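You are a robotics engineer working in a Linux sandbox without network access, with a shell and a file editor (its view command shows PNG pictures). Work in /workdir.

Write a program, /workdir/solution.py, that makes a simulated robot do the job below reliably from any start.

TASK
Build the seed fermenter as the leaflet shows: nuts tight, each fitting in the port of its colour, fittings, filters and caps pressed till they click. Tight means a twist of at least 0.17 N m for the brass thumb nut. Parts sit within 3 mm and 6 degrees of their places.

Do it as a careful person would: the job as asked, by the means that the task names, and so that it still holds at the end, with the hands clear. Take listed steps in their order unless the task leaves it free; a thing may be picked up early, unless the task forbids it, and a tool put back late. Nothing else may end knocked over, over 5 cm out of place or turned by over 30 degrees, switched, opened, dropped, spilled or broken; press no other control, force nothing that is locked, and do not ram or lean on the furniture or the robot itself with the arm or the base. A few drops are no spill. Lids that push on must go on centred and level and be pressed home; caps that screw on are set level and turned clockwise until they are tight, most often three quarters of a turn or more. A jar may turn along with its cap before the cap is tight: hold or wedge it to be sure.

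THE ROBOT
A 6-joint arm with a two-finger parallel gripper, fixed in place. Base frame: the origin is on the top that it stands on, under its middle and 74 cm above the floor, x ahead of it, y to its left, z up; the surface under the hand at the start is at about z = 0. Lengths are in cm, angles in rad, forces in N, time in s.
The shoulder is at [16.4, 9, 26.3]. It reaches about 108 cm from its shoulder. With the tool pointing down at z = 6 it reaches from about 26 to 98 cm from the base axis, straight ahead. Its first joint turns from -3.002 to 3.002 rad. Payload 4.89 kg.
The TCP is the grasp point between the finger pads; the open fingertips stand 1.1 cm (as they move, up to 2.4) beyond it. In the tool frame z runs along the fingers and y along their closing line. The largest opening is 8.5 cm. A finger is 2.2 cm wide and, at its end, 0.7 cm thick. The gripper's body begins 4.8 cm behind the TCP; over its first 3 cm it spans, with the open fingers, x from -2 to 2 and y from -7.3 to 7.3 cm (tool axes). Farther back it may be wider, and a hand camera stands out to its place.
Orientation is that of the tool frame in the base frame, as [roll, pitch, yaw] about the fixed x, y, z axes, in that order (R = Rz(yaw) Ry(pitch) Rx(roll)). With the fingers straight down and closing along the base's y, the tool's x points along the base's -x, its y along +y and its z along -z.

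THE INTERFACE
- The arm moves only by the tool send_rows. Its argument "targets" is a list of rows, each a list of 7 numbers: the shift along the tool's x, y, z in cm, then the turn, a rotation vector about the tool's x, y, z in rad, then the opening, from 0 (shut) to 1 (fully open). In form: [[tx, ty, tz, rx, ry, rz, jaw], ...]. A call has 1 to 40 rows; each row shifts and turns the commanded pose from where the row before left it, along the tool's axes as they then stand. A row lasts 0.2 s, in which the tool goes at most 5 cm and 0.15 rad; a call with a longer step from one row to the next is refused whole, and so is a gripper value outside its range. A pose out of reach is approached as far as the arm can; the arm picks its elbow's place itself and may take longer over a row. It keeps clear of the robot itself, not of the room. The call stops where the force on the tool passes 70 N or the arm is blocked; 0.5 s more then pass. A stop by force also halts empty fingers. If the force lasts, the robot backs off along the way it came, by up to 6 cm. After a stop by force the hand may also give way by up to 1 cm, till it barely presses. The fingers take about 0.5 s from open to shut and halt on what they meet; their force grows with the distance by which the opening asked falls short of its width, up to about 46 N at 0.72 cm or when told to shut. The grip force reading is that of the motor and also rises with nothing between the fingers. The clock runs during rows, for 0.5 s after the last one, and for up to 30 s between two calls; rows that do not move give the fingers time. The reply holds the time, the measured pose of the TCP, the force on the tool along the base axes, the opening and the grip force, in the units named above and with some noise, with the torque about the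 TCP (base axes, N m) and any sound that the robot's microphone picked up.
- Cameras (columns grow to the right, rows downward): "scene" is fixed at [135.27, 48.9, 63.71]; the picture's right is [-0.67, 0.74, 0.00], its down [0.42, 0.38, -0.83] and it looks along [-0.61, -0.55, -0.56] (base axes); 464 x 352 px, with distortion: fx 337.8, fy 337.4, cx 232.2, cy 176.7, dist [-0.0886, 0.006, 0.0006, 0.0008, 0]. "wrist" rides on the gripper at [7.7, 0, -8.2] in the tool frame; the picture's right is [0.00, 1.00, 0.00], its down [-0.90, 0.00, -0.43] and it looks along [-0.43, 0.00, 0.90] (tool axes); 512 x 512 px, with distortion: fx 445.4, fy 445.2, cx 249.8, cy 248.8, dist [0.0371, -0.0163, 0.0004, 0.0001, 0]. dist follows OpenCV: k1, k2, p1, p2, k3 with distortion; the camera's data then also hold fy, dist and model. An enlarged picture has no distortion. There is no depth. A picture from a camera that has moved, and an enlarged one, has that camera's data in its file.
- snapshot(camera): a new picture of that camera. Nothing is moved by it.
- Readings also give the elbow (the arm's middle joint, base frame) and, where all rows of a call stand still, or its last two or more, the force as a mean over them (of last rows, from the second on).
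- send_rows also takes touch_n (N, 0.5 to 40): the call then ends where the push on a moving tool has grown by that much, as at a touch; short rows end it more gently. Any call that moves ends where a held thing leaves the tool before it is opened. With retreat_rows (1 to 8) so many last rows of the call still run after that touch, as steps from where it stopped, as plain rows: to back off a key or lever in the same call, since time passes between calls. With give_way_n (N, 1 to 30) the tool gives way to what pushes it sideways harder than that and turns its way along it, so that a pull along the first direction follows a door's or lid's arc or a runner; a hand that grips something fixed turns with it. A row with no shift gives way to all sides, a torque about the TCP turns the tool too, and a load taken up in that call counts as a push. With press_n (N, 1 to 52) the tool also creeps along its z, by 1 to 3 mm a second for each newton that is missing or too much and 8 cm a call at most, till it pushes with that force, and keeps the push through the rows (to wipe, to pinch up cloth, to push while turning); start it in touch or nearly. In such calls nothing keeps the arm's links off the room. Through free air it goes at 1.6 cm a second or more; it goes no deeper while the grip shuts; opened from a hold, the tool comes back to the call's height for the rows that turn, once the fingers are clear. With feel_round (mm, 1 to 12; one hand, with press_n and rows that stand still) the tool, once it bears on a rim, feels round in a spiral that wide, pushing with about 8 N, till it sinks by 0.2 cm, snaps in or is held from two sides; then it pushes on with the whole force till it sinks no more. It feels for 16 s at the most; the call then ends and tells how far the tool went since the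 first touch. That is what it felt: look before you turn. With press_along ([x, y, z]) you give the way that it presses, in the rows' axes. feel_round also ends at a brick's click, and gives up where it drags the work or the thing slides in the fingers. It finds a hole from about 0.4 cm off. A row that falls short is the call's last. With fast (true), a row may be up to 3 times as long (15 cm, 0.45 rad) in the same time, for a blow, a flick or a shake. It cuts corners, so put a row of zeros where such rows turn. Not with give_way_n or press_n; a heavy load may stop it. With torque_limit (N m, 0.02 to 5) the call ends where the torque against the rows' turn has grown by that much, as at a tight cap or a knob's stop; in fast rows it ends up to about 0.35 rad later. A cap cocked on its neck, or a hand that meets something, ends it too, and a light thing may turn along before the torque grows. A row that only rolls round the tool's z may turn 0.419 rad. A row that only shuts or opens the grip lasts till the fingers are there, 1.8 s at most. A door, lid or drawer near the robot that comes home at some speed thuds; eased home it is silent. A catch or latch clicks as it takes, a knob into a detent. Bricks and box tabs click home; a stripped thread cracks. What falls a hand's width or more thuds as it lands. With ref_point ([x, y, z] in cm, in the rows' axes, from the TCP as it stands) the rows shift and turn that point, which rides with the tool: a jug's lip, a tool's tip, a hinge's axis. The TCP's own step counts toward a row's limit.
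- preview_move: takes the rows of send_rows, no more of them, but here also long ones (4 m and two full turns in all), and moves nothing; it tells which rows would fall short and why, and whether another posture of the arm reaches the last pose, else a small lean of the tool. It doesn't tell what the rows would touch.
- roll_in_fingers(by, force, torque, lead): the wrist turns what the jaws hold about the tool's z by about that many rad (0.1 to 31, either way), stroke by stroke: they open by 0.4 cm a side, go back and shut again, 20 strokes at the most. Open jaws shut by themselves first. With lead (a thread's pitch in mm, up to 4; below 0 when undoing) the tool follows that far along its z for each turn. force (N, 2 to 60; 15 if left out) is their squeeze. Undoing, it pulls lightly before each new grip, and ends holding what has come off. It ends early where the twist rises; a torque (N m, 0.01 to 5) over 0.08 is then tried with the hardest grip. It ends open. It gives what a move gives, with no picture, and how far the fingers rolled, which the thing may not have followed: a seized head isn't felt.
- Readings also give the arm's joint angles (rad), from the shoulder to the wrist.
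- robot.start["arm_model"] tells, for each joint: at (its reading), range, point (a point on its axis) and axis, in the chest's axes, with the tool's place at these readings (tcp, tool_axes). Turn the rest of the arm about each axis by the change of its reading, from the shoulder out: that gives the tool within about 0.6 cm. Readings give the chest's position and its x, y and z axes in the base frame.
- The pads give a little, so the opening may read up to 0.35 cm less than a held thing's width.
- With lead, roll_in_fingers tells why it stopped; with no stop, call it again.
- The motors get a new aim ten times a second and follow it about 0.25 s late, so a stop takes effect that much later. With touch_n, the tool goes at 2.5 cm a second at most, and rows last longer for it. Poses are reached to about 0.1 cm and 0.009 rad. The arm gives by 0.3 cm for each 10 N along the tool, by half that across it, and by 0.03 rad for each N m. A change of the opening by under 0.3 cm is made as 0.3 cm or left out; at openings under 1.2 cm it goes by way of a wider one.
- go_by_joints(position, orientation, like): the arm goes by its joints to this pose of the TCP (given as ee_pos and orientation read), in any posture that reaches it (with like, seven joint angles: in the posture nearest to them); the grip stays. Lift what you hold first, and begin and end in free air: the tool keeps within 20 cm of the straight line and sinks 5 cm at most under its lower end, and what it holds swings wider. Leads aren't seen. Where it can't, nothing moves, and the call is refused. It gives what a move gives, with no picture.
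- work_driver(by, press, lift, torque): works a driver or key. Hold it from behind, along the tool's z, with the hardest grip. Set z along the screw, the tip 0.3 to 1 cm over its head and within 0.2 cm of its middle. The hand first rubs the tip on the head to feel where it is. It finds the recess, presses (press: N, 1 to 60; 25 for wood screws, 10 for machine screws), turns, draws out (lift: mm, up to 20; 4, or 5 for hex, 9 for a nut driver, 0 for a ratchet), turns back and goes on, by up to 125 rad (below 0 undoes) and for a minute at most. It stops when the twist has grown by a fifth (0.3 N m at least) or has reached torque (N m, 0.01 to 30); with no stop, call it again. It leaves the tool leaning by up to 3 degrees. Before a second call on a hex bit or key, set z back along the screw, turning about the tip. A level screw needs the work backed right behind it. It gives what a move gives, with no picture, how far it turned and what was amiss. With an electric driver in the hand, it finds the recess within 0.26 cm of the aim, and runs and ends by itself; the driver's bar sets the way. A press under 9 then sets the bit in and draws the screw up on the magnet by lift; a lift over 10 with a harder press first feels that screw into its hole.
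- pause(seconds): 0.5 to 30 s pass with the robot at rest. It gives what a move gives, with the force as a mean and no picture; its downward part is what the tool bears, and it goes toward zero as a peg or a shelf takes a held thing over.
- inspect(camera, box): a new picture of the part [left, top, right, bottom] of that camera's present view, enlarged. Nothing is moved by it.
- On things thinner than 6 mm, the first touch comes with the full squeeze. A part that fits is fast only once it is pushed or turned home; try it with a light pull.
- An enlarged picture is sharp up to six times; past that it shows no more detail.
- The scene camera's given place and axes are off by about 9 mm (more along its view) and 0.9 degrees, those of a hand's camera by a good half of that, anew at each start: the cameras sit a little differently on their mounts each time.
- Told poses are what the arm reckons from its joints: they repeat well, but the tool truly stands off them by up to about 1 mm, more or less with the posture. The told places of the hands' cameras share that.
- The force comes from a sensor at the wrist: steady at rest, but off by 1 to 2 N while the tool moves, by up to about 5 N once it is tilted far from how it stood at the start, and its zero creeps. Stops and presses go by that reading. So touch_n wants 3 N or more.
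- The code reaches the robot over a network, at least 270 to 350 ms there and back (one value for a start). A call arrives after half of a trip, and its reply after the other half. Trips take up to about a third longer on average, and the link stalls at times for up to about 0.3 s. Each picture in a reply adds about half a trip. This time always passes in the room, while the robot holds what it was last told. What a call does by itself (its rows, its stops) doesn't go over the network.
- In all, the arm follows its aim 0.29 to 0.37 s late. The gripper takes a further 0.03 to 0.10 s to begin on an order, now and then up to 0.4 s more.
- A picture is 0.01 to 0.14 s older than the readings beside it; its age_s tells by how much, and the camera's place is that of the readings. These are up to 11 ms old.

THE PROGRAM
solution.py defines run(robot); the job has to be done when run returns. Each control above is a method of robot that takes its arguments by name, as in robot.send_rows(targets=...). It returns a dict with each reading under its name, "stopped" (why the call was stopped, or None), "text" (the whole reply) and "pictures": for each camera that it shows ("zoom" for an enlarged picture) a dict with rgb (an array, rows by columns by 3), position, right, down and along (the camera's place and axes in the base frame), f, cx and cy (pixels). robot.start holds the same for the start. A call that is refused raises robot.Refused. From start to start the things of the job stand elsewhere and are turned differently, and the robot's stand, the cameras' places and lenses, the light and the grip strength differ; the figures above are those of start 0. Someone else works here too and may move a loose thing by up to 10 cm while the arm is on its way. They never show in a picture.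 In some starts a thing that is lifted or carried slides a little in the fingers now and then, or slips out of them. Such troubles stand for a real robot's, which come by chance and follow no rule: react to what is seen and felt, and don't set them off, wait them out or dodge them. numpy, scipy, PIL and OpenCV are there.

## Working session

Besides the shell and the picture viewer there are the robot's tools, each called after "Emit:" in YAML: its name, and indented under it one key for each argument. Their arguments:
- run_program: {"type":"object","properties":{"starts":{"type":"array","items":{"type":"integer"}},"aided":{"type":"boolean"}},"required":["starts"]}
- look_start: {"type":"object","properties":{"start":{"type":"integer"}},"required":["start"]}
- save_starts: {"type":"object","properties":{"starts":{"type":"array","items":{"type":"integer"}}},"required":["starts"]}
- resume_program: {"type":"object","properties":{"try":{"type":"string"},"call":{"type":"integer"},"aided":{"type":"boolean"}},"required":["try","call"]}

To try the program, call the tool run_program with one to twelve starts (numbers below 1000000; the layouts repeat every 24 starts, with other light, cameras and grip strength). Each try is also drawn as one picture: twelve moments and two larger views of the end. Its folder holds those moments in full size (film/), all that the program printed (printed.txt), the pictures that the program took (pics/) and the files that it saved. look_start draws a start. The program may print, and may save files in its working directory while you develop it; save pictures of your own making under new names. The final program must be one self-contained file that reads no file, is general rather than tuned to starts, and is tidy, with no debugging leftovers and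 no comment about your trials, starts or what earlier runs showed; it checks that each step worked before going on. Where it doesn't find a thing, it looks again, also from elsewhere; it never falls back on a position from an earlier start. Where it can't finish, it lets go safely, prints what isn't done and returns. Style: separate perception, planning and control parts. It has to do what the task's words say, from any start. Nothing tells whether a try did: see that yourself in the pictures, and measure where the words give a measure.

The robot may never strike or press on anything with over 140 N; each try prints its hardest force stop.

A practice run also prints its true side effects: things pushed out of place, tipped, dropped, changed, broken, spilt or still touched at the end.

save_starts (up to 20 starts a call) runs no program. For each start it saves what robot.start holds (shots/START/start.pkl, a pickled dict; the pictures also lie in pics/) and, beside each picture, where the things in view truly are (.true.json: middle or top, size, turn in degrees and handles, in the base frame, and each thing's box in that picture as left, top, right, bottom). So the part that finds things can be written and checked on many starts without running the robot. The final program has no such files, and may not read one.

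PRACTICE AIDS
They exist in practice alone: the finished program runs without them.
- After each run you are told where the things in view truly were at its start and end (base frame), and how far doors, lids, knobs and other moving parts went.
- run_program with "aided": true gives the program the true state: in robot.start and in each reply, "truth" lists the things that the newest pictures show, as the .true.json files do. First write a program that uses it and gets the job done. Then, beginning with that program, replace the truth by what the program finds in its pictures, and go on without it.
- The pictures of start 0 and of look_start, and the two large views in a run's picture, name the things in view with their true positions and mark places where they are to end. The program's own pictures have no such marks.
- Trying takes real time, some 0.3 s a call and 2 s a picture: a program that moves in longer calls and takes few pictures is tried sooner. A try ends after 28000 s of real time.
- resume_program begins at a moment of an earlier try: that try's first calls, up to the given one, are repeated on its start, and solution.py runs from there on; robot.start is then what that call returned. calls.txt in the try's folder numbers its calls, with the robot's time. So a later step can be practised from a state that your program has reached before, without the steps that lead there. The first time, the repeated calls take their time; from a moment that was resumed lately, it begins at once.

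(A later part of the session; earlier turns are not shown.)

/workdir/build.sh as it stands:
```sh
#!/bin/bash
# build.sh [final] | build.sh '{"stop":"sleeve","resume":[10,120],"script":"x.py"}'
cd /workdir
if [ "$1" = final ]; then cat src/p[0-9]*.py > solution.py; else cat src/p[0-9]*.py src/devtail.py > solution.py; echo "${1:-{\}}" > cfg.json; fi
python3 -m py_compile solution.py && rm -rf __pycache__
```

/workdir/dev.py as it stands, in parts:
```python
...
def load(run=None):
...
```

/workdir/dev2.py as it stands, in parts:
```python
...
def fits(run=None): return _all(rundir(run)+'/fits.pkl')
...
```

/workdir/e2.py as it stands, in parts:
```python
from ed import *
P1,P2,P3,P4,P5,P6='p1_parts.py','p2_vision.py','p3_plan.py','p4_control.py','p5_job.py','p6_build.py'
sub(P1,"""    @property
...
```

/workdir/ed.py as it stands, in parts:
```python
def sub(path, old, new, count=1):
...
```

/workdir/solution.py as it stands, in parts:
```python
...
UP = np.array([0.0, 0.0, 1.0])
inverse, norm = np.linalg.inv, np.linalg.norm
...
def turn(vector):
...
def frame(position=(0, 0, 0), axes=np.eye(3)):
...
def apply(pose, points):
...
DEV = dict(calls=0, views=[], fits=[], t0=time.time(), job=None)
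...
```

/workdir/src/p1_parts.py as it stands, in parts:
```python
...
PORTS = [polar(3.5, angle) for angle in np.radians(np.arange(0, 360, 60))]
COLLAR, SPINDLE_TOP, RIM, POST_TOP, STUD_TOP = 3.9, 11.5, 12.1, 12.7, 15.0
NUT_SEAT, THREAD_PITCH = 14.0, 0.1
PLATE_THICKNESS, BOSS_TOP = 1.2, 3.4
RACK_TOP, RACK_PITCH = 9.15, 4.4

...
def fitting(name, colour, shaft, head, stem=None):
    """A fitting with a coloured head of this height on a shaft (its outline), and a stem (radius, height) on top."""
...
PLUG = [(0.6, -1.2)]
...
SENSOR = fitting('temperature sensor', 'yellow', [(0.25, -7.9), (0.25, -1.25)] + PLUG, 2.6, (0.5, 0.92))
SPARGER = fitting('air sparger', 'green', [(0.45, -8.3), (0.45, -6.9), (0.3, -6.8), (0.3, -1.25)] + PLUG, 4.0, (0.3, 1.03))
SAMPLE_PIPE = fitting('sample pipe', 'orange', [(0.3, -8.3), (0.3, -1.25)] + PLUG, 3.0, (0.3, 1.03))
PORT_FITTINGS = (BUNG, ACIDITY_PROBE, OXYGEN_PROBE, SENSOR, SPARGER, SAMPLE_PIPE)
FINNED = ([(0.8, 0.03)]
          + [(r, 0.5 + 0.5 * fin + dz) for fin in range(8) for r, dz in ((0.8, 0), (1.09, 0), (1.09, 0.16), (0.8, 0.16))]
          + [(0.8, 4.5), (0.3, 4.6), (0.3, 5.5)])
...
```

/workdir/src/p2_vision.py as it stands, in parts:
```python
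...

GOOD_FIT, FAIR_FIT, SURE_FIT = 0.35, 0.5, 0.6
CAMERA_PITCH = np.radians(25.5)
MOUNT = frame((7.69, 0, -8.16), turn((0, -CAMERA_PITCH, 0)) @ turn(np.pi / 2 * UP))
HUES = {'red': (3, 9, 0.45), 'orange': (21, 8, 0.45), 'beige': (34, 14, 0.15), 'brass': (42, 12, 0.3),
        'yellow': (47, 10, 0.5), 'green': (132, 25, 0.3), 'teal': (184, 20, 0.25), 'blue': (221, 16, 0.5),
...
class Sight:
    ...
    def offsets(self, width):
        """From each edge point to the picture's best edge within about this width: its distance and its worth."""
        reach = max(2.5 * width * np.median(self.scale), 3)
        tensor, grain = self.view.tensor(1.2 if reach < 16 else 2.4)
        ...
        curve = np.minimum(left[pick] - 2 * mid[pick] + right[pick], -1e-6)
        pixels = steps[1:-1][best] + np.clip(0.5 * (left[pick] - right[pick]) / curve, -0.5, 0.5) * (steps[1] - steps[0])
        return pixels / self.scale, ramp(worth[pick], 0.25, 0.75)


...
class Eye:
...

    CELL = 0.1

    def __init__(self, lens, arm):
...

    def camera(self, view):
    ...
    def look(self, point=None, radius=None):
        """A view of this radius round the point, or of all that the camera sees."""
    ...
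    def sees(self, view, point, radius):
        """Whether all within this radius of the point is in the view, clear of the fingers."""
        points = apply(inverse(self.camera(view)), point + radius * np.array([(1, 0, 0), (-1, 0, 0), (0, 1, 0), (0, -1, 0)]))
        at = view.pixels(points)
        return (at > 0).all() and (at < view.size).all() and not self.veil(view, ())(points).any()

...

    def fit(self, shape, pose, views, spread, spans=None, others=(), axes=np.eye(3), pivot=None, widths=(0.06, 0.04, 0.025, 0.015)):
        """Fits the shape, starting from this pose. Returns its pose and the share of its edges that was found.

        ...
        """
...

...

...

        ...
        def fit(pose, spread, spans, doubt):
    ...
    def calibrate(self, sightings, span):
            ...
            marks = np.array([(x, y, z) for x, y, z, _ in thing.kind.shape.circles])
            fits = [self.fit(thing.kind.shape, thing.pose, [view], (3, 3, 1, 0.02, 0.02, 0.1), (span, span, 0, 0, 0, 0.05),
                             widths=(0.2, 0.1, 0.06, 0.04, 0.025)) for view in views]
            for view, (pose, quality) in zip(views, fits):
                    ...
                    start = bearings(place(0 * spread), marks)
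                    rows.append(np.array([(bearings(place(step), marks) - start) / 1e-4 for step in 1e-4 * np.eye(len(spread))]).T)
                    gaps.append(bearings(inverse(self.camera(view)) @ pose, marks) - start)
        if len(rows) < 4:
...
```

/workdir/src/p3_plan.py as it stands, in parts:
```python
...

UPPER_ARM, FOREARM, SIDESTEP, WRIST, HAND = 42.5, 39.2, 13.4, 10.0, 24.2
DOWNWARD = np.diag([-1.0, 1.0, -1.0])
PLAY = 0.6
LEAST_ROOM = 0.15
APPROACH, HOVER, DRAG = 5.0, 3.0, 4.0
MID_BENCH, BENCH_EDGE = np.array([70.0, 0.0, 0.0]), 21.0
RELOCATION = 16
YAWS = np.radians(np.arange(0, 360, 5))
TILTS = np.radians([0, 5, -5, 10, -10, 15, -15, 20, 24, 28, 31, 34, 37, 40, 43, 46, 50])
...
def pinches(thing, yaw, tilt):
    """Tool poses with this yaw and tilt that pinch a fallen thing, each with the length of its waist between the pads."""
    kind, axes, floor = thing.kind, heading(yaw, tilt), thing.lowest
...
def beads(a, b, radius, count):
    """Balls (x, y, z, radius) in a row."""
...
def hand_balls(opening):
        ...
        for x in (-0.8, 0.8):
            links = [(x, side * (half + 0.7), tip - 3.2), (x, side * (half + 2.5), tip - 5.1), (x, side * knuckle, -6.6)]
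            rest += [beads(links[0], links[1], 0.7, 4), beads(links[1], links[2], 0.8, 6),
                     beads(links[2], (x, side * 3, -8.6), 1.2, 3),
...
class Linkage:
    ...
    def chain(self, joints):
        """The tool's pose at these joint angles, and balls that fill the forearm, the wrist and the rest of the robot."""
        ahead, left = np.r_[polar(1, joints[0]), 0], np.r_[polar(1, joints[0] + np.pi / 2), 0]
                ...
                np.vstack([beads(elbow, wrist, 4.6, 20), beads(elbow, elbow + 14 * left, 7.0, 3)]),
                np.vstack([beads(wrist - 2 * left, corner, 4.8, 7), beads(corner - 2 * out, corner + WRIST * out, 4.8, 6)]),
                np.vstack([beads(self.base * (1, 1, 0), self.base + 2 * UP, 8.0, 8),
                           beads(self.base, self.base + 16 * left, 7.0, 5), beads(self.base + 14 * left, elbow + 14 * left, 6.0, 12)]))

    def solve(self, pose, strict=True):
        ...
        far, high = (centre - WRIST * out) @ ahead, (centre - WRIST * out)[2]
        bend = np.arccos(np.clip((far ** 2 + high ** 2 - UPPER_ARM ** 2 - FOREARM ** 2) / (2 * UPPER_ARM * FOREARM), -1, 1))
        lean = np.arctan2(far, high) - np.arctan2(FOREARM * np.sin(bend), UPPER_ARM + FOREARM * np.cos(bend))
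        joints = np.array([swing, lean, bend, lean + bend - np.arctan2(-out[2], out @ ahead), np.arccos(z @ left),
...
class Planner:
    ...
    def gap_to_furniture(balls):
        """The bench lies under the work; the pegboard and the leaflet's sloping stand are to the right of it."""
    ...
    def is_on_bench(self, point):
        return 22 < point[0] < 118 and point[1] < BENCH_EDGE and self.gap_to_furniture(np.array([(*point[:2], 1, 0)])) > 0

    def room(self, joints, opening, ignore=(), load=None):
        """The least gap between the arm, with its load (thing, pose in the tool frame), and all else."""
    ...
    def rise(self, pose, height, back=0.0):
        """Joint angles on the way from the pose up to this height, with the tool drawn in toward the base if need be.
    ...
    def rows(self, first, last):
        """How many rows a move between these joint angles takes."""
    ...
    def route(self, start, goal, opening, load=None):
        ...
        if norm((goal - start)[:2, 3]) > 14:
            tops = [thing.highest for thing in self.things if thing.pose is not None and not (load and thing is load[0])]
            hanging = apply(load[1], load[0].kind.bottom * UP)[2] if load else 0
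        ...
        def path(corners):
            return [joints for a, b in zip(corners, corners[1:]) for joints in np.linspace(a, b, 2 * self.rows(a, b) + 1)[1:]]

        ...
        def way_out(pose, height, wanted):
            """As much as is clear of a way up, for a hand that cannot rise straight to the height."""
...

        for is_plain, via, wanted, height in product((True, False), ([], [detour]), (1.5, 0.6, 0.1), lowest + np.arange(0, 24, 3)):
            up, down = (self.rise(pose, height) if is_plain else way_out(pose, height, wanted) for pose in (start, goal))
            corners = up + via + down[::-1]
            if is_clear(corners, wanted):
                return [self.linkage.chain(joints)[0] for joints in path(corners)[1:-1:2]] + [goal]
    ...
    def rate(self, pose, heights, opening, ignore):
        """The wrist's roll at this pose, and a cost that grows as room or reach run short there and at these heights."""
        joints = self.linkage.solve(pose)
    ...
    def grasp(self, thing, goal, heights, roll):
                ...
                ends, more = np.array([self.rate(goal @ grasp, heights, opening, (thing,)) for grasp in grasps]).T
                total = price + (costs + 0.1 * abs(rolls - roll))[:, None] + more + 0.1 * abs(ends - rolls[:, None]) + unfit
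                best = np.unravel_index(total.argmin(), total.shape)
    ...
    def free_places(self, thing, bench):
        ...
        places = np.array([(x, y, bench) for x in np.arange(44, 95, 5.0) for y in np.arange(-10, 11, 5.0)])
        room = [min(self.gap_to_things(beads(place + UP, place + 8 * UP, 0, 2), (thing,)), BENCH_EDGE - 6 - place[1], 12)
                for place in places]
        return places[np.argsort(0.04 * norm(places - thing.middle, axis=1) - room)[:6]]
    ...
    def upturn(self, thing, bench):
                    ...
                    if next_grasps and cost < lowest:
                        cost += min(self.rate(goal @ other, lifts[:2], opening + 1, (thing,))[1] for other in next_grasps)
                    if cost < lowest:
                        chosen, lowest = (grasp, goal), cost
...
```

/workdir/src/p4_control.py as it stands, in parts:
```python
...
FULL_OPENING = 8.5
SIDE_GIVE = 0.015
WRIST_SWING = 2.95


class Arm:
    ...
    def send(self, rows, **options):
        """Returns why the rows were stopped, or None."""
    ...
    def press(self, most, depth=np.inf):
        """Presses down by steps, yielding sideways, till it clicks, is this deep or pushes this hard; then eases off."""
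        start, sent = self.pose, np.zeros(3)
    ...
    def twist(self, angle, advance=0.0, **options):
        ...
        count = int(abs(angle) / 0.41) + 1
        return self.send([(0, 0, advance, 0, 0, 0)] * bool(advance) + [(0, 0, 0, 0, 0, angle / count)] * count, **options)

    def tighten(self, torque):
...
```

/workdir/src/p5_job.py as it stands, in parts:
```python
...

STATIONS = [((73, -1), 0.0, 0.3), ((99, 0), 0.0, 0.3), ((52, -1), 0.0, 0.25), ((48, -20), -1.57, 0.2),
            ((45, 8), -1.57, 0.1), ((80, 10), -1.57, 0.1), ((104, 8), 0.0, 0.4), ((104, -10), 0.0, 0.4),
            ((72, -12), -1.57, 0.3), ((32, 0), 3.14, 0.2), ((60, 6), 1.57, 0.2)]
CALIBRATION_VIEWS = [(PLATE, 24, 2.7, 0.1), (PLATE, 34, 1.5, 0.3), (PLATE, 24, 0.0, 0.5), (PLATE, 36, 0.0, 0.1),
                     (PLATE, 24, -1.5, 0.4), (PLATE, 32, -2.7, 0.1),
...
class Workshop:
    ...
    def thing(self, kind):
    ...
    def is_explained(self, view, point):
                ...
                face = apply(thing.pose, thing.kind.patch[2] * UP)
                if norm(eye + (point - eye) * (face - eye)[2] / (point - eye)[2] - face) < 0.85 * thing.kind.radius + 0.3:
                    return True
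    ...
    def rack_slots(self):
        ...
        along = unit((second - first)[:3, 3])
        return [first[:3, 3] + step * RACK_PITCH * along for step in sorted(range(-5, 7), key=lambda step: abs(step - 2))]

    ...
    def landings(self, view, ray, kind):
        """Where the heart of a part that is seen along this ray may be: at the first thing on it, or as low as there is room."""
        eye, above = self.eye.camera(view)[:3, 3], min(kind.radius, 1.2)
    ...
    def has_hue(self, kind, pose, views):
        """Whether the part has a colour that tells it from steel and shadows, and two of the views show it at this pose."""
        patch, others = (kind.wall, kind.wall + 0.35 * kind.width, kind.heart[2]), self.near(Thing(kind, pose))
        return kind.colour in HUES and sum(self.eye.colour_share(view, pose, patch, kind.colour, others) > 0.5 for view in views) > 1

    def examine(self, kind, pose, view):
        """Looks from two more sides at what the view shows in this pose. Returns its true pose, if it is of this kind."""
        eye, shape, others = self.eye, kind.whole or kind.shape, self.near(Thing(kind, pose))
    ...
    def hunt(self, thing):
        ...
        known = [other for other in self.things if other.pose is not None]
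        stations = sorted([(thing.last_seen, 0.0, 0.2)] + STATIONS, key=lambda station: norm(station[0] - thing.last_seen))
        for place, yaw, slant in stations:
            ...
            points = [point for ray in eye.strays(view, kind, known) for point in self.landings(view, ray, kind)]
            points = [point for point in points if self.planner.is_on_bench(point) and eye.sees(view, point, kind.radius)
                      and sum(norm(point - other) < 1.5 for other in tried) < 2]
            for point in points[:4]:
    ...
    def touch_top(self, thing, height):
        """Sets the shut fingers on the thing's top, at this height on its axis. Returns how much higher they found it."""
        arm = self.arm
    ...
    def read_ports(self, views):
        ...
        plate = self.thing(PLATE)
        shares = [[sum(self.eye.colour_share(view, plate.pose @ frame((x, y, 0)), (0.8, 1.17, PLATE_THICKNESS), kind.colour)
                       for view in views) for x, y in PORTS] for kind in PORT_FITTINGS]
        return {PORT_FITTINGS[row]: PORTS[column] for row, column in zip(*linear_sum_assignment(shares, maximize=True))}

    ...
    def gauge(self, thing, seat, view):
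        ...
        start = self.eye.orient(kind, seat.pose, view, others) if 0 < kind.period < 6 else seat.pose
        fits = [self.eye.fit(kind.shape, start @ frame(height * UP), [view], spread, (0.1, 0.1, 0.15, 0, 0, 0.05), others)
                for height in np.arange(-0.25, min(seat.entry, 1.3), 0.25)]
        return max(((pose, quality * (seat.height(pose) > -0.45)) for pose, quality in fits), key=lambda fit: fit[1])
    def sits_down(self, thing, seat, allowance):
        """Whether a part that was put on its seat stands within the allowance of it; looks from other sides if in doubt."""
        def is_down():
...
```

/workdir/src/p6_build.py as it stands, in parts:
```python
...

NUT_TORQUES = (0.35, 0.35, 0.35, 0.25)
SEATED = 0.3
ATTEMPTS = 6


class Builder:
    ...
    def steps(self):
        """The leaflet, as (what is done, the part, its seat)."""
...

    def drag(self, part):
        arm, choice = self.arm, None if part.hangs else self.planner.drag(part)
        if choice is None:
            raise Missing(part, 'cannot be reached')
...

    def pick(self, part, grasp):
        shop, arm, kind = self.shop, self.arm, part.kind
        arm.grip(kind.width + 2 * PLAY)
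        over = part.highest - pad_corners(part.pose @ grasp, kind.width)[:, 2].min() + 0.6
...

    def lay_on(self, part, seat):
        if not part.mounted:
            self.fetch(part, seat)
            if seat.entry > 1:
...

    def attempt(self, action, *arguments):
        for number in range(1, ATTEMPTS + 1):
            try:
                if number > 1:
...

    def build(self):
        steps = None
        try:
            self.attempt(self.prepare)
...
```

```bash
cd /workdir && sed -n 335,366p runs/037_start96/log.txt | sed -E 's/ +/ /g' | cut -c1-220; grep -H "TROUBLE" runs/037_start*/log.txt | cut -c1-150
```

```text
[476|1605] lower to 0.50 got 1.02
[477|1623] send_rows 2 [0. 0. 0.] {'press_n': 8, 'feel_round': 3} -> z 18.00 F [-1.18, 1.03, 7.37] T [-0.05, 0.0, 0.0] o 1.68 g 65.8 stopped in row 2: it sank and bears again, or is held from two sides; ['the tool went s
[478|1627] send_rows 3 [-0.01 0.01 0.55] {'touch_n': 6} -> z 18.02 F [-0.1, 0.2, 3.1] T [-0.08, 0.06, 0.01] o 1.68 g 65.8 stopped in row 3: the force on the tool changed by as much as was aske 
[478|1627] lower to 0.50 got 1.07
[479|1629] send_rows 1 [0. 0.01 0.25] {} -> z 17.97 F [-0.9, 0.2, 6.5] T [-0.06, 0.07, 0.0] o 1.68 g 65.7 
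[480|1632] send_rows 1 [-0.01 0.02 0.25] {} -> z 17.87 F [-0.6, 2.4, 10.3] T [0.02, 0.05, 0.0] o 1.68 g 65.8 
[481|1635] send_rows 1 [-0.03 -0.01 0.25] {} -> z 17.80 F [-3.2, 1.2, 14.5] T [-0.07, 0.11, 0.01] o 1.68 g 65.3 
[482|1637] send_rows 1 [-0.05 0.03 0.25] {} -> z 17.51 F [-0.3, 1.6, 13.5] T [0.01, 0.05, 0.01] o 1.68 g 65.0 
[483|1640] send_rows 1 [ 0.06 -0.04 -0.41] {} -> z 17.51 F [-0.6, 0.3, 5.6] T [-0.04, 0.06, 0.01] o 1.68 g 66.3 
[484|1642] send_rows 1 [-0.01 0.02 0.25] {} -> z 17.51 F [-2.2, 0.4, 10.5] T [-0.02, 0.11, 0.01] o 1.68 g 65.6 
[485|1645] send_rows 1 [-0.03 0.03 0.25] {} -> z 17.51 F [-0.2, 2.1, 15.6] T [-0.04, 0.11, 0.03] o 1.68 g 65.9 
[486|1648] send_rows 1 [-0.03 -0.01 0.25] {} -> z 17.50 F [-3.0, -0.2, 20.2] T [-0.07, 0.13, 0.02] o 1.68 g 65.4 
[487|1650] send_rows 1 [-0.03 0.05 0.25] {} -> z 17.47 F [-2.9, 1.9, 23.9] T [0.0, 0.15, 0.01] o 1.68 g 65.7 
[488|1653] send_rows 1 [-0.05 0.02 0.25] {} -> z 17.40 F [-4.6, 2.7, 29.8] T [-0.02, 0.18, 0.0] o 1.68 g 65.6 
[489|1656] send_rows 1 [ 0.13 -0.06 -0.96] {} -> z 17.40 F [-0.7, 3.0, 9.7] T [0.0, 0.03, 0.01] o 1.68 g 65.3 
[492|1660] gauge blanking bung 0.56 lean 0.9 q [0.56 0.7 0.68 0.68 0.68 0.7 ] 
[495|1662] send_rows 4 [-0.02 0. 0.97] {'touch_n': 12} -> z 19.81 F [0.0, 0.2, 0.2] T [-0.05, -0.02, 0.03] o 0.0 g 49.1 
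[496|1665] send_rows 12 [-0.02 0.01 1.1 ] {'touch_n': 3} -> z 19.26 F [0.7, 0.6, 1.0] T [-0.11, 0.06, 0.02] o 0.0 g 49.1 stopped in row 9: the force on the tool changed by as much as was aske 
[497|1668] send_rows 1 [ 0. -0.01 0.25] {} -> z 19.26 F [0.8, -0.4, 7.1] T [-0.11, 0.08, 0.03] o 0.0 g 49.5 
[498|1671] send_rows 1 [0.01 0. 0.25] {} -> z 19.27 F [1.4, -0.6, 10.4] T [-0.1, 0.09, 0.0] o 0.0 g 56.1 
[499|1674] send_rows 1 [0.02 0. 0.25] {} -> z 19.26 F [0.5, 1.3, 14.9] T [-0.06, 0.1, 0.0] o 0.0 g 56.2 
[500|1677] send_rows 1 [-0.01 -0.02 0.25] {} -> z 19.25 F [-1.5, 1.2, 21.0] T [-0.05, 0.2, -0.01] o 0.0 g 56.4 
[501|1680] send_rows 1 [-0.03 0. 0.25] {} -> z 19.23 F [-1.9, 1.5, 25.4] T [-0.01, 0.27, 0.02] o 0.0 g 56.1 
[502|1683] send_rows 1 [-0.04 0. 0.25] {} -> z 19.19 F [-1.2, 0.6, 29.2] T [-0.03, 0.18, 0.0] o 0.0 g 56.0 
[503|1685] send_rows 1 [-0.02 0.01 0.25] {} -> z 19.12 F [-1.7, 1.1, 35.0] T [-0.06, 0.23, 0.01] o 0.0 g 55.4 
[504|1689] send_rows 1 [-0.03 0.01 0.25] {} -> z 18.70 F [1.0, 0.4, 1.8] T [-0.06, 0.13, 0.0] o 0.0 g 56.1 stopped in row 1: the force on the tool passed its limit at 72 N (the ['heard: snap']
[505|1692] send_rows 1 [ 0.01 -0.01 -2. ] {} -> z 20.62 F [0.4, 0.6, -0.3] T [-0.09, 0.09, 0.01] o 0.0 g 49.5 
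[506|1692] send_rows 2 [0. 0. 0.] {} -> z 20.61 F [0.43, 0.68, -0.21] T [-0.09, 0.09, 0.01] o 2.48 g 0.0 
[507|1693] gauge blanking bung -0.01 lean 0.1 q [0.72 0.72 0.71 0.69 0.47 0.37] 
[507|1693] == CHECKPOINT 21 click_in acidity probe real 1693s t 1089.6
[507|1693] grasp acidity probe yaw 30 tilt 0 0.3s
[508|1694] send_rows 2 [0. 0. 0.] {} -> z 20.61 F [0.42, 0.68, -0.25] T [-0.06, 0.09, 0.0] o 2.88 g 0.1 
runs/037_start101/log.txt:[102|162] !! TROUBLE the vessel is not where it was
runs/037_start101/log.txt:[161|260] !! TROUBLE the spindle cap is not where it was
runs/037_start102/log.txt:[544|1713] !! TROUBLE the oxygen probe is not where it was
runs/037_start103/log.txt:[86|133] !! TROUBLE the sleeve is not where it was
runs/037_start104/log.txt:[109|176] !! TROUBLE the impeller is not where it was
runs/037_start105/log.txt:[677|2042] !! TROUBLE the inlet filter is not where it was
runs/037_start106/log.txt:[67|115] !! TROUBLE the turbine is not where it was
runs/037_start96/log.txt:[170|274] !! TROUBLE the head plate is not where it was
runs/037_start99/log.txt:[130|200] !! TROUBLE the spindle cap is not where it was
```

```bash
cd /workdir && ./build.sh final && cat > a_.py <<'E'
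import ast,re,collections
src=open('solution.py').read(); t=ast.parse(src)
names=collections.Counter(re.findall(r'[A-Za-z_][A-Za-z_0-9]*',re.sub(r'""".*?"""','',src,flags=re.S)))
defs=set()
for n in ast.walk(t):
    if isinstance(n,(ast.FunctionDef,ast.ClassDef)): defs.add(n.name)
    if isinstance(n,ast.Name) and isinstance(n.ctx,ast.Store): defs.add(n.id)
    if isinstance(n,ast.Attribute) and isinstance(n.ctx,ast.Store): defs.add(n.attr)
    if isinstance(n,ast.alias): defs.add(n.asname or n.name)
print('once:',[d for d in defs if names[d]<2])
for f in ast.walk(t):
    if isinstance(f,ast.FunctionDef):
        loads={n.id for n in ast.walk(f) if isinstance(n,ast.Name) and isinstance(n.ctx,ast.Load)}
        st={n.id for n in ast.walk(f) if isinstance(n,ast.Name) and isinstance(n.ctx,ast.Store)}|{a.arg for a in f.args.args}
        u=st-loads-{'_','self'}
        if u: print(f.name,u)
print('nodoc:',[f.name for f in ast.walk(t) if isinstance(f,(ast.FunctionDef,ast.ClassDef)) and not ast.get_docstring(f) and f.end_lineno-f.lineno>6])
for i,l in enumerate(src.split('\n'),1):
    if len(l)>120: print(i,len(l),l.strip()[:70])
print(len(src.split('\n')))
E
python3 a_.py; python3 -m pyflakes solution.py 2>&1 | head -3
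```

```text
once: ['run']
nodoc: ['__init__', 'drag', 'pick', 'lay_on', 'attempt', 'build']
314 123 SPARGER = fitting('air sparger', 'green', [(0.45, -8.3), (0.45, -6.9),
319 121 + [(r, 0.5 + 0.5 * fin + dz) for fin in range(8) for r, dz in ((0.8, 0
563 121 pixels = steps[1:-1][best] + np.clip(0.5 * (left[pick] - right[pick]) 
638 125 points = apply(inverse(self.camera(view)), point + radius * np.array([
659 132 def fit(self, shape, pose, views, spread, spans=None, others=(), axes=
796 123 fits = [self.fit(thing.kind.shape, thing.pose, [view], (3, 3, 1, 0.02,
802 131 rows.append(np.array([(bearings(place(step), marks) - start) / 1e-4 fo
919 122 """Tool poses with this yaw and tilt that pinch a fallen thing, each w
977 121 links = [(x, side * (half + 0.7), tip - 3.2), (x, side * (half + 2.5),
1002 122 """The tool's pose at these joint angles, and balls that fill the fore
1014 124 np.vstack([beads(wrist - 2 * left, corner, 4.8, 7), beads(corner - 2 *
1016 135 beads(self.base, self.base + 16 * left, 7.0, 5), beads(self.base + 14 
1026 124 bend = np.arccos(np.clip((far ** 2 + high ** 2 - UPPER_ARM ** 2 - FORE
1053 122 return 22 < point[0] < 118 and point[1] < BENCH_EDGE and self.gap_to_f
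1107 121 tops = [thing.highest for thing in self.things if thing.pose is not No
1113 126 return [joints for a, b in zip(corners, corners[1:]) for joints in np.
1124 131 for is_plain, via, wanted, height in product((True, False), ([], [deto
1125 121 up, down = (self.rise(pose, height) if is_plain else way_out(pose, hei
1144 121 """The wrist's roll at this pose, and a cost that grows as room or rea
1180 124 total = price + (costs + 0.1 * abs(rolls - roll))[:, None] + more + 0.
1189 121 room = [min(self.gap_to_things(beads(place + UP, place + 8 * UP, 0, 2)
1264 122 cost += min(self.rate(goal @ other, lifts[:2], opening + 1, (thing,))[
1363 121 """Presses down by steps, yielding sideways, till it clicks, is this d
1378 122 return self.send([(0, 0, advance, 0, 0, 0)] * bool(advance) + [(0, 0, 
1469 122 if norm(eye + (point - eye) * (face - eye)[2] / (point - eye)[2] - fac
1481 122 return [first[:3, 3] + step * RACK_PITCH * along for step in sorted(ra
1549 129 """Where the heart of a part that is seen along this ray may be: at th
1565 124 """Whether the part has a colour that tells it from steel and shadows,
1567 133 return kind.colour in HUES and sum(self.eye.colour_share(view, pose, p
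1570 122 """Looks from two more sides at what the view shows in this pose. Retu
1604 123 stations = sorted([(thing.last_seen, 0.0, 0.2)] + STATIONS, key=lambda
1610 121 points = [point for point in points if self.planner.is_on_bench(point)
1679 122 """Sets the shut fingers on the thing's top, at this height on its axi
1691 124 shares = [[sum(self.eye.colour_share(view, plate.pose @ frame((x, y, 0
1718 122 fits = [self.eye.fit(kind.shape, start @ frame(height * UP), [view], s
1723 124 """Whether a part that was put on its seat stands within the allowance
2161
python3.13: No module named pyflakes
```

```bash
cd /workdir && cp solution.py bak/final_pre_tidy.py && cat ed.py && cat > e_.py <<'E'
from ed import sub
P1,P2,P3,P4,P5,P6='p1_parts.py','p2_vision.py','p3_plan.py','p4_control.py','p5_job.py','p6_build.py'
# parts
sub(P1,"""SPARGER = fitting('air sparger', 'green', [(0.45, -8.3), (0.45, -6.9), (0.3, -6.8), (0.3, -1.25)] + PLUG, 4.0, (0.3, 1.03))""",
"""SPARGER = fitting('air sparger', 'green', [(0.45, -8.3), (0.45, -6.9), (0.3, -6.8), (0.3, -1.25)] + PLUG, 4.0,
                  (0.3, 1.03))""")
sub(P1,"""          + [(r, 0.5 + 0.5 * fin + dz) for fin in range(8) for r, dz in ((0.8, 0), (1.09, 0), (1.09, 0.16), (0.8, 0.16))]""",
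"""          + [(r, 0.5 + 0.5 * fin + dz) for fin in range(8)
             for r, dz in ((0.8, 0), (1.09, 0), (1.09, 0.16), (0.8, 0.16))]""")
sub(P1,"""COLLAR, SPINDLE_TOP, RIM, POST_TOP, STUD_TOP = 3.9, 11.5, 12.1, 12.7, 15.0
NUT_SEAT, THREAD_PITCH = 14.0, 0.1
PLATE_THICKNESS, BOSS_TOP = 1.2, 3.4
""","""COLLAR, SPINDLE_TOP, RIM, POST_TOP, STUD_TOP = 3.9, 11.5, 12.1, 12.7, 15.0  # heights in the vessel
NUT_SEAT, THREAD_PITCH = 14.0, 0.1
PLATE_THICKNESS, BOSS_TOP = 1.2, 3.4
""")
# vision
sub(P2,"""GOOD_FIT, FAIR_FIT, SURE_FIT = 0.35, 0.5, 0.6
CAMERA_PITCH = np.radians(25.5)
MOUNT = frame((7.69, 0, -8.16), turn((0, -CAMERA_PITCH, 0)) @ turn(np.pi / 2 * UP))
HUES =""","""GOOD_FIT, FAIR_FIT, SURE_FIT = 0.35, 0.5, 0.6  # shares of a shape's edges that a picture confirms
CAMERA_PITCH = np.radians(25.5)
# The wrist camera's nominal pose in the tool frame.
MOUNT = frame((7.69, 0, -8.16), turn((0, -CAMERA_PITCH, 0)) @ turn(np.pi / 2 * UP))
# For each colour: its hue and the spread of that in degrees, and its least saturation.
HUES =""")
sub(P2,"""        pixels = steps[1:-1][best] + np.clip(0.5 * (left[pick] - right[pick]) / curve, -0.5, 0.5) * (steps[1] - steps[0])
""","""        pixels = (steps[1:-1][best]
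                  + np.clip(0.5 * (left[pick] - right[pick]) / curve, -0.5, 0.5) * (steps[1] - steps[0]))
""")
sub(P2,"""        points = apply(inverse(self.camera(view)), point + radius * np.array([(1, 0, 0), (-1, 0, 0), (0, 1, 0), (0, -1, 0)]))
""","""        points = apply(inverse(self.camera(view)),
                       point + radius * np.array([(1, 0, 0), (-1, 0, 0), (0, 1, 0), (0, -1, 0)]))
""")
sub(P2,"""others=(), axes=np.eye(3), pivot=None, widths=(0.06, 0.04, 0.025, 0.015)):""","""others=(), axes=np.eye(3), pivot=None,
            widths=(0.06, 0.04, 0.025, 0.015)):""")
sub(P2,"""            fits = [self.fit(thing.kind.shape, thing.pose, [view], (3, 3, 1, 0.02, 0.02, 0.1), (span, span, 0, 0, 0, 0.05),
                             widths=(0.2, 0.1, 0.06, 0.04, 0.025)) for view in views]""",
"""            fits = [self.fit(thing.kind.shape, thing.pose, [view], (3, 3, 1, 0.02, 0.02, 0.1),
                             (span, span, 0, 0, 0, 0.05), widths=(0.2, 0.1, 0.06, 0.04, 0.025)) for view in views]""")
sub(P2,"""/ 1e-4 for step in 1e-4 * np.eye(len(spread))]).T)""","""/ 1e-4
                                          for step in 1e-4 * np.eye(len(spread))]).T)""")
sub(P2,"""    CELL = 0.1
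""","""    CELL = 0.1  # of the grid on which the bench is searched
""")
# plan
sub(P3,"""UPPER_ARM, FOREARM, SIDESTEP, WRIST, HAND = 42.5, 39.2, 13.4, 10.0, 24.2
DOWNWARD = np.diag([-1.0, 1.0, -1.0])
PLAY = 0.6
LEAST_ROOM = 0.15
APPROACH, HOVER, DRAG = 5.0, 3.0, 4.0
MID_BENCH, BENCH_EDGE = np.array([70.0, 0.0, 0.0]), 21.0
RELOCATION = 16
""","""UPPER_ARM, FOREARM, SIDESTEP, WRIST, HAND = 42.5, 39.2, 13.4, 10.0, 24.2  # the arm's links
DOWNWARD = np.diag([-1.0, 1.0, -1.0])  # the axes of a tool that points straight down
PLAY = 0.6                             # between each open finger and the part that it is to take
LEAST_ROOM = 0.15                      # between the hand at work and all else
APPROACH, HOVER = 5.0, 3.0             # heights from which the hand comes down on a part, and a part on its seat
DRAG = 4.0                             # how far a part that cannot be taken is drawn at a time
RELOCATION = 16                        # the cost of laying a fallen part elsewhere without standing it up
MID_BENCH, BENCH_EDGE = np.array([70.0, 0.0, 0.0]), 21.0
""")
sub(P3,'''"""Tool poses with this yaw and tilt that pinch a fallen thing, each with the length of its waist between the pads."""''',
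'''"""Tool poses with this yaw and tilt that pinch a fallen thing, each with the length of waist between the pads."""''')
sub(P3,"""            links = [(x, side * (half + 0.7), tip - 3.2), (x, side * (half + 2.5), tip - 5.1), (x, side * knuckle, -6.6)]""",
"""            links = [(x, side * (half + 0.7), tip - 3.2), (x, side * (half + 2.5), tip - 5.1),
                     (x, side * knuckle, -6.6)]""")
sub(P3,'''"""The tool's pose at these joint angles, and balls that fill the forearm, the wrist and the rest of the robot."""''',
'''"""The tool's pose at these joint angles, and balls that fill the forearm, the wrist and the trunk."""''')
sub(P3,"""                np.vstack([beads(wrist - 2 * left, corner, 4.8, 7), beads(corner - 2 * out, corner + WRIST * out, 4.8, 6)]),""",
"""                np.vstack([beads(wrist - 2 * left, corner, 4.8, 7),
                           beads(corner - 2 * out, corner + WRIST * out, 4.8, 6)]),""")
sub(P3,"""7.0, 5), beads(self.base + 14 * left, elbow + 14 * left, 6.0, 12)]))""","""7.0, 5),
                           beads(self.base + 14 * left, elbow + 14 * left, 6.0, 12)]))""")
sub(P3,"""        bend = np.arccos(np.clip((far ** 2 + high ** 2 - UPPER_ARM ** 2 - FOREARM ** 2) / (2 * UPPER_ARM * FOREARM), -1, 1))""",
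"""        bend = np.arccos(np.clip((far ** 2 + high ** 2 - UPPER_ARM ** 2 - FOREARM ** 2)
                                 / (2 * UPPER_ARM * FOREARM), -1, 1))""")
sub(P3,"""        return 22 < point[0] < 118 and point[1] < BENCH_EDGE and self.gap_to_furniture(np.array([(*point[:2], 1, 0)])) > 0""",
"""        return (22 < point[0] < 118 and point[1] < BENCH_EDGE
                and self.gap_to_furniture(np.array([(*point[:2], 1, 0)])) > 0)""")
sub(P3,"""            tops = [thing.highest for thing in self.things if thing.pose is not None and not (load and thing is load[0])]""",
"""            tops = [thing.highest for thing in self.things
                    if thing.pose is not None and not (load and thing is load[0])]""")
sub(P3,"""zip(corners, corners[1:]) for joints in np.linspace(a, b, 2 * self.rows(a, b) + 1)[1:]]""","""zip(corners, corners[1:])
                    for joints in np.linspace(a, b, 2 * self.rows(a, b) + 1)[1:]]""")
sub(P3,"""(1.5, 0.6, 0.1), lowest + np.arange(0, 24, 3)):
            up, down = (self.rise(pose, height) if is_plain else way_out(pose, height, wanted) for pose in (start, goal))""",
"""(1.5, 0.6, 0.1),
                                                     lowest + np.arange(0, 24, 3)):
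            up, down = (self.rise(pose, height) if is_plain else way_out(pose, height, wanted)
                        for pose in (start, goal))""")
sub(P3,'''"""The wrist's roll at this pose, and a cost that grows as room or reach run short there and at these heights."""''',
'''"""The wrist's roll at this pose, and a cost that grows as room or reach run short at these heights over it."""''')
sub(P3,"""                total = price + (costs + 0.1 * abs(rolls - roll))[:, None] + more + 0.1 * abs(ends - rolls[:, None]) + unfit""",
"""                total = (price + (costs + 0.1 * abs(rolls - roll))[:, None] + more
                         + 0.1 * abs(ends - rolls[:, None]) + unfit)""")
sub(P3,"""(thing,)), BENCH_EDGE - 6 - place[1], 12)
                for place in places]""","""(thing,)),
                    BENCH_EDGE - 6 - place[1], 12) for place in places]""")
sub(P3,"""opening + 1, (thing,))[1] for other in next_grasps)""","""opening + 1, (thing,))[1]
                                    for other in next_grasps)""")
# control
sub(P4,"""SIDE_GIVE = 0.015
WRIST_SWING = 2.95
""","""SIDE_GIVE = 0.015   # how far the arm gives sideways for each newton
WRIST_SWING = 2.95  # how far the wrist rolls either way
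""")
sub(P4,'''"""Presses down by steps, yielding sideways, till it clicks, is this deep or pushes this hard; then eases off."""''',
'''"""Presses down by steps, yielding sideways, till it clicks, is this deep or pushes this hard; then eases."""''')
sub(P4,"""        return self.send([(0, 0, advance, 0, 0, 0)] * bool(advance) + [(0, 0, 0, 0, 0, angle / count)] * count, **options)""",
"""        return self.send([(0, 0, advance, 0, 0, 0)] * bool(advance) + [(0, 0, 0, 0, 0, angle / count)] * count,
                         **options)""")
# workshop
sub(P5,"""STATIONS = [""","""# Views that cover the bench: the place looked at, and the yaw and slant of the look.
STATIONS = [""")
sub(P5,"""CALIBRATION_VIEWS = [""","""# Views of the two large parts from all sides: the part, and the distance, yaw and slant of the look.
CALIBRATION_VIEWS = [""")
sub(P5,"""                if norm(eye + (point - eye) * (face - eye)[2] / (point - eye)[2] - face) < 0.85 * thing.kind.radius + 0.3:""",
"""                if (norm(eye + (point - eye) * (face - eye)[2] / (point - eye)[2] - face)
                        < 0.85 * thing.kind.radius + 0.3):""")
sub(P5,"""RACK_PITCH * along for step in sorted(range(-5, 7), key=lambda step: abs(step - 2))]""","""RACK_PITCH * along
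                for step in sorted(range(-5, 7), key=lambda step: abs(step - 2))]""")
sub(P5,'''"""Where the heart of a part that is seen along this ray may be: at the first thing on it, or as low as there is room."""''',
'''"""Where the heart of a part seen along this ray may be: at the first thing on it, or as low as it fits."""''')
sub(P5,'''"""Whether the part has a colour that tells it from steel and shadows, and two of the views show it at this pose."""''',
'''"""Whether the part has a colour that tells it from steel and shadows, and two views show it at this pose."""''')
sub(P5,"""kind.colour, others) > 0.5 for view in views) > 1""","""kind.colour, others) > 0.5
                                           for view in views) > 1""")
sub(P5,'''"""Looks from two more sides at what the view shows in this pose. Returns its true pose, if it is of this kind."""''',
'''"""Looks from two more sides at what the view shows in this pose. Returns its true pose if it is the part."""''')
sub(P5,"""+ STATIONS, key=lambda station: norm(station[0] - thing.last_seen))""","""+ STATIONS,
                          key=lambda station: norm(station[0] - thing.last_seen))""")
sub(P5,"""            points = [point for point in points if self.planner.is_on_bench(point) and eye.sees(view, point, kind.radius)
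""","""            points = [point for point in points
                      if self.planner.is_on_bench(point) and eye.sees(view, point, kind.radius)
""")
sub(P5,'''"""Sets the shut fingers on the thing's top, at this height on its axis. Returns how much higher they found it."""''',
'''"""Sets the shut fingers on the thing's top, at this height on its axis. Returns how much higher it is."""''')
sub(P5,"""(0.8, 1.17, PLATE_THICKNESS), kind.colour)
                       for view in views) for x, y in PORTS] for kind in PORT_FITTINGS]""","""(0.8, 1.17, PLATE_THICKNESS),
                                             kind.colour) for view in views)
                   for x, y in PORTS] for kind in PORT_FITTINGS]""")
sub(P5,"""(0.1, 0.1, 0.15, 0, 0, 0.05), others)
                for height in np.arange(-0.25""","""(0.1, 0.1, 0.15, 0, 0, 0.05),
                             others) for height in np.arange(-0.25""")
sub(P5,'''"""Whether a part that was put on its seat stands within the allowance of it; looks from other sides if in doubt."""''',
'''"""Whether a part stands within the allowance of its seat; looks from other sides if in doubt."""''')
# build
sub(P6,"""NUT_TORQUES = (0.35, 0.35, 0.35, 0.25)
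SEATED = 0.3
ATTEMPTS = 6
""","""NUT_TORQUES = (0.35, 0.35, 0.35, 0.25)  # in N m, tried in turn; all are well over the 0.17 that counts as tight
SEATED = 0.3                            # how far over its seat a part may end
ATTEMPTS = 6                            # at each step
""")
sub(P6,"""    def drag(self, part):
""","""    def drag(self, part):
        \"\"\"Draws a part over the bench with the shut fingers, to where the hand has more room.\"\"\"
""")
sub(P6,"""    def pick(self, part, grasp):
""","""    def pick(self, part, grasp):
        \"\"\"Measures a part from close by, grips it and lifts it clear.\"\"\"
""")
sub(P6,"""    def lay_on(self, part, seat):
""","""    def lay_on(self, part, seat):
        \"\"\"Lowers a part till its seat bears it.\"\"\"
""")
sub(P6,"""    def attempt(self, action, *arguments):
""","""    def attempt(self, action, *arguments):
        \"\"\"Does a step; where it goes wrong, recovers and tries again.\"\"\"
""")
sub(P6,"""    def build(self):
""","""    def build(self):
        \"\"\"Goes through the leaflet, tells what is left undone, and takes the hand clear.\"\"\"
""")
E
python3 e_.py && ./build.sh final && python3 a_.py && python3 - <<'E'
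import ast
def norm(f):
    t=ast.parse(open(f).read())
    for n in ast.walk(t):
        if isinstance(n,(ast.FunctionDef,ast.ClassDef,ast.Module)) and ast.get_docstring(n): n.body=n.body[1:]
    return [ast.dump(b) for b in t.body]
a,b=norm('/workdir/bak/final_pre_tidy.py'),norm('/workdir/solution.py')
print([x[:150] for x in a if x not in b]); print([x[:150] for x in b if x not in a])
E
```

```text
def sub(path, old, new, count=1):
    path='/workdir/src/'+path; s=open(path).read()
    assert old in s, (path, old[:60])
    open(path,'w').write(s.replace(old,new) if count==0 else s.replace(old,new,count))
def between(path, a, b, new):
    """replace from the start of a up to (not including) b"""
    path='/workdir/src/'+path; s=open(path).read()
    i=s.index(a); j=s.index(b,i+1) if b else len(s)
    open(path,'w').write(s[:i]+new+s[j:])
once: ['run']
nodoc: ['__init__']
2195
["Assign(targets=[Tuple(elts=[Name(id='APPROACH', ctx=Store()), Name(id='HOVER', ctx=Store()), Name(id='DRAG', ctx=Store())], ctx=Store())], value=Tuple"]
["Assign(targets=[Tuple(elts=[Name(id='APPROACH', ctx=Store()), Name(id='HOVER', ctx=Store())], ctx=Store())], value=Tuple(elts=[Constant(value=5.0), Co", "Assign(targets=[Name(id='DRAG', ctx=Store())], value=Constant(value=4.0))"]
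```

```bash
cd /workdir && grep -c "DEV\|pickle\|open(" solution.py; cp solution.py bak/final_r38.py; rm -rf bak/src_r38; cp -r src bak/src_r38
```

```text
0
```

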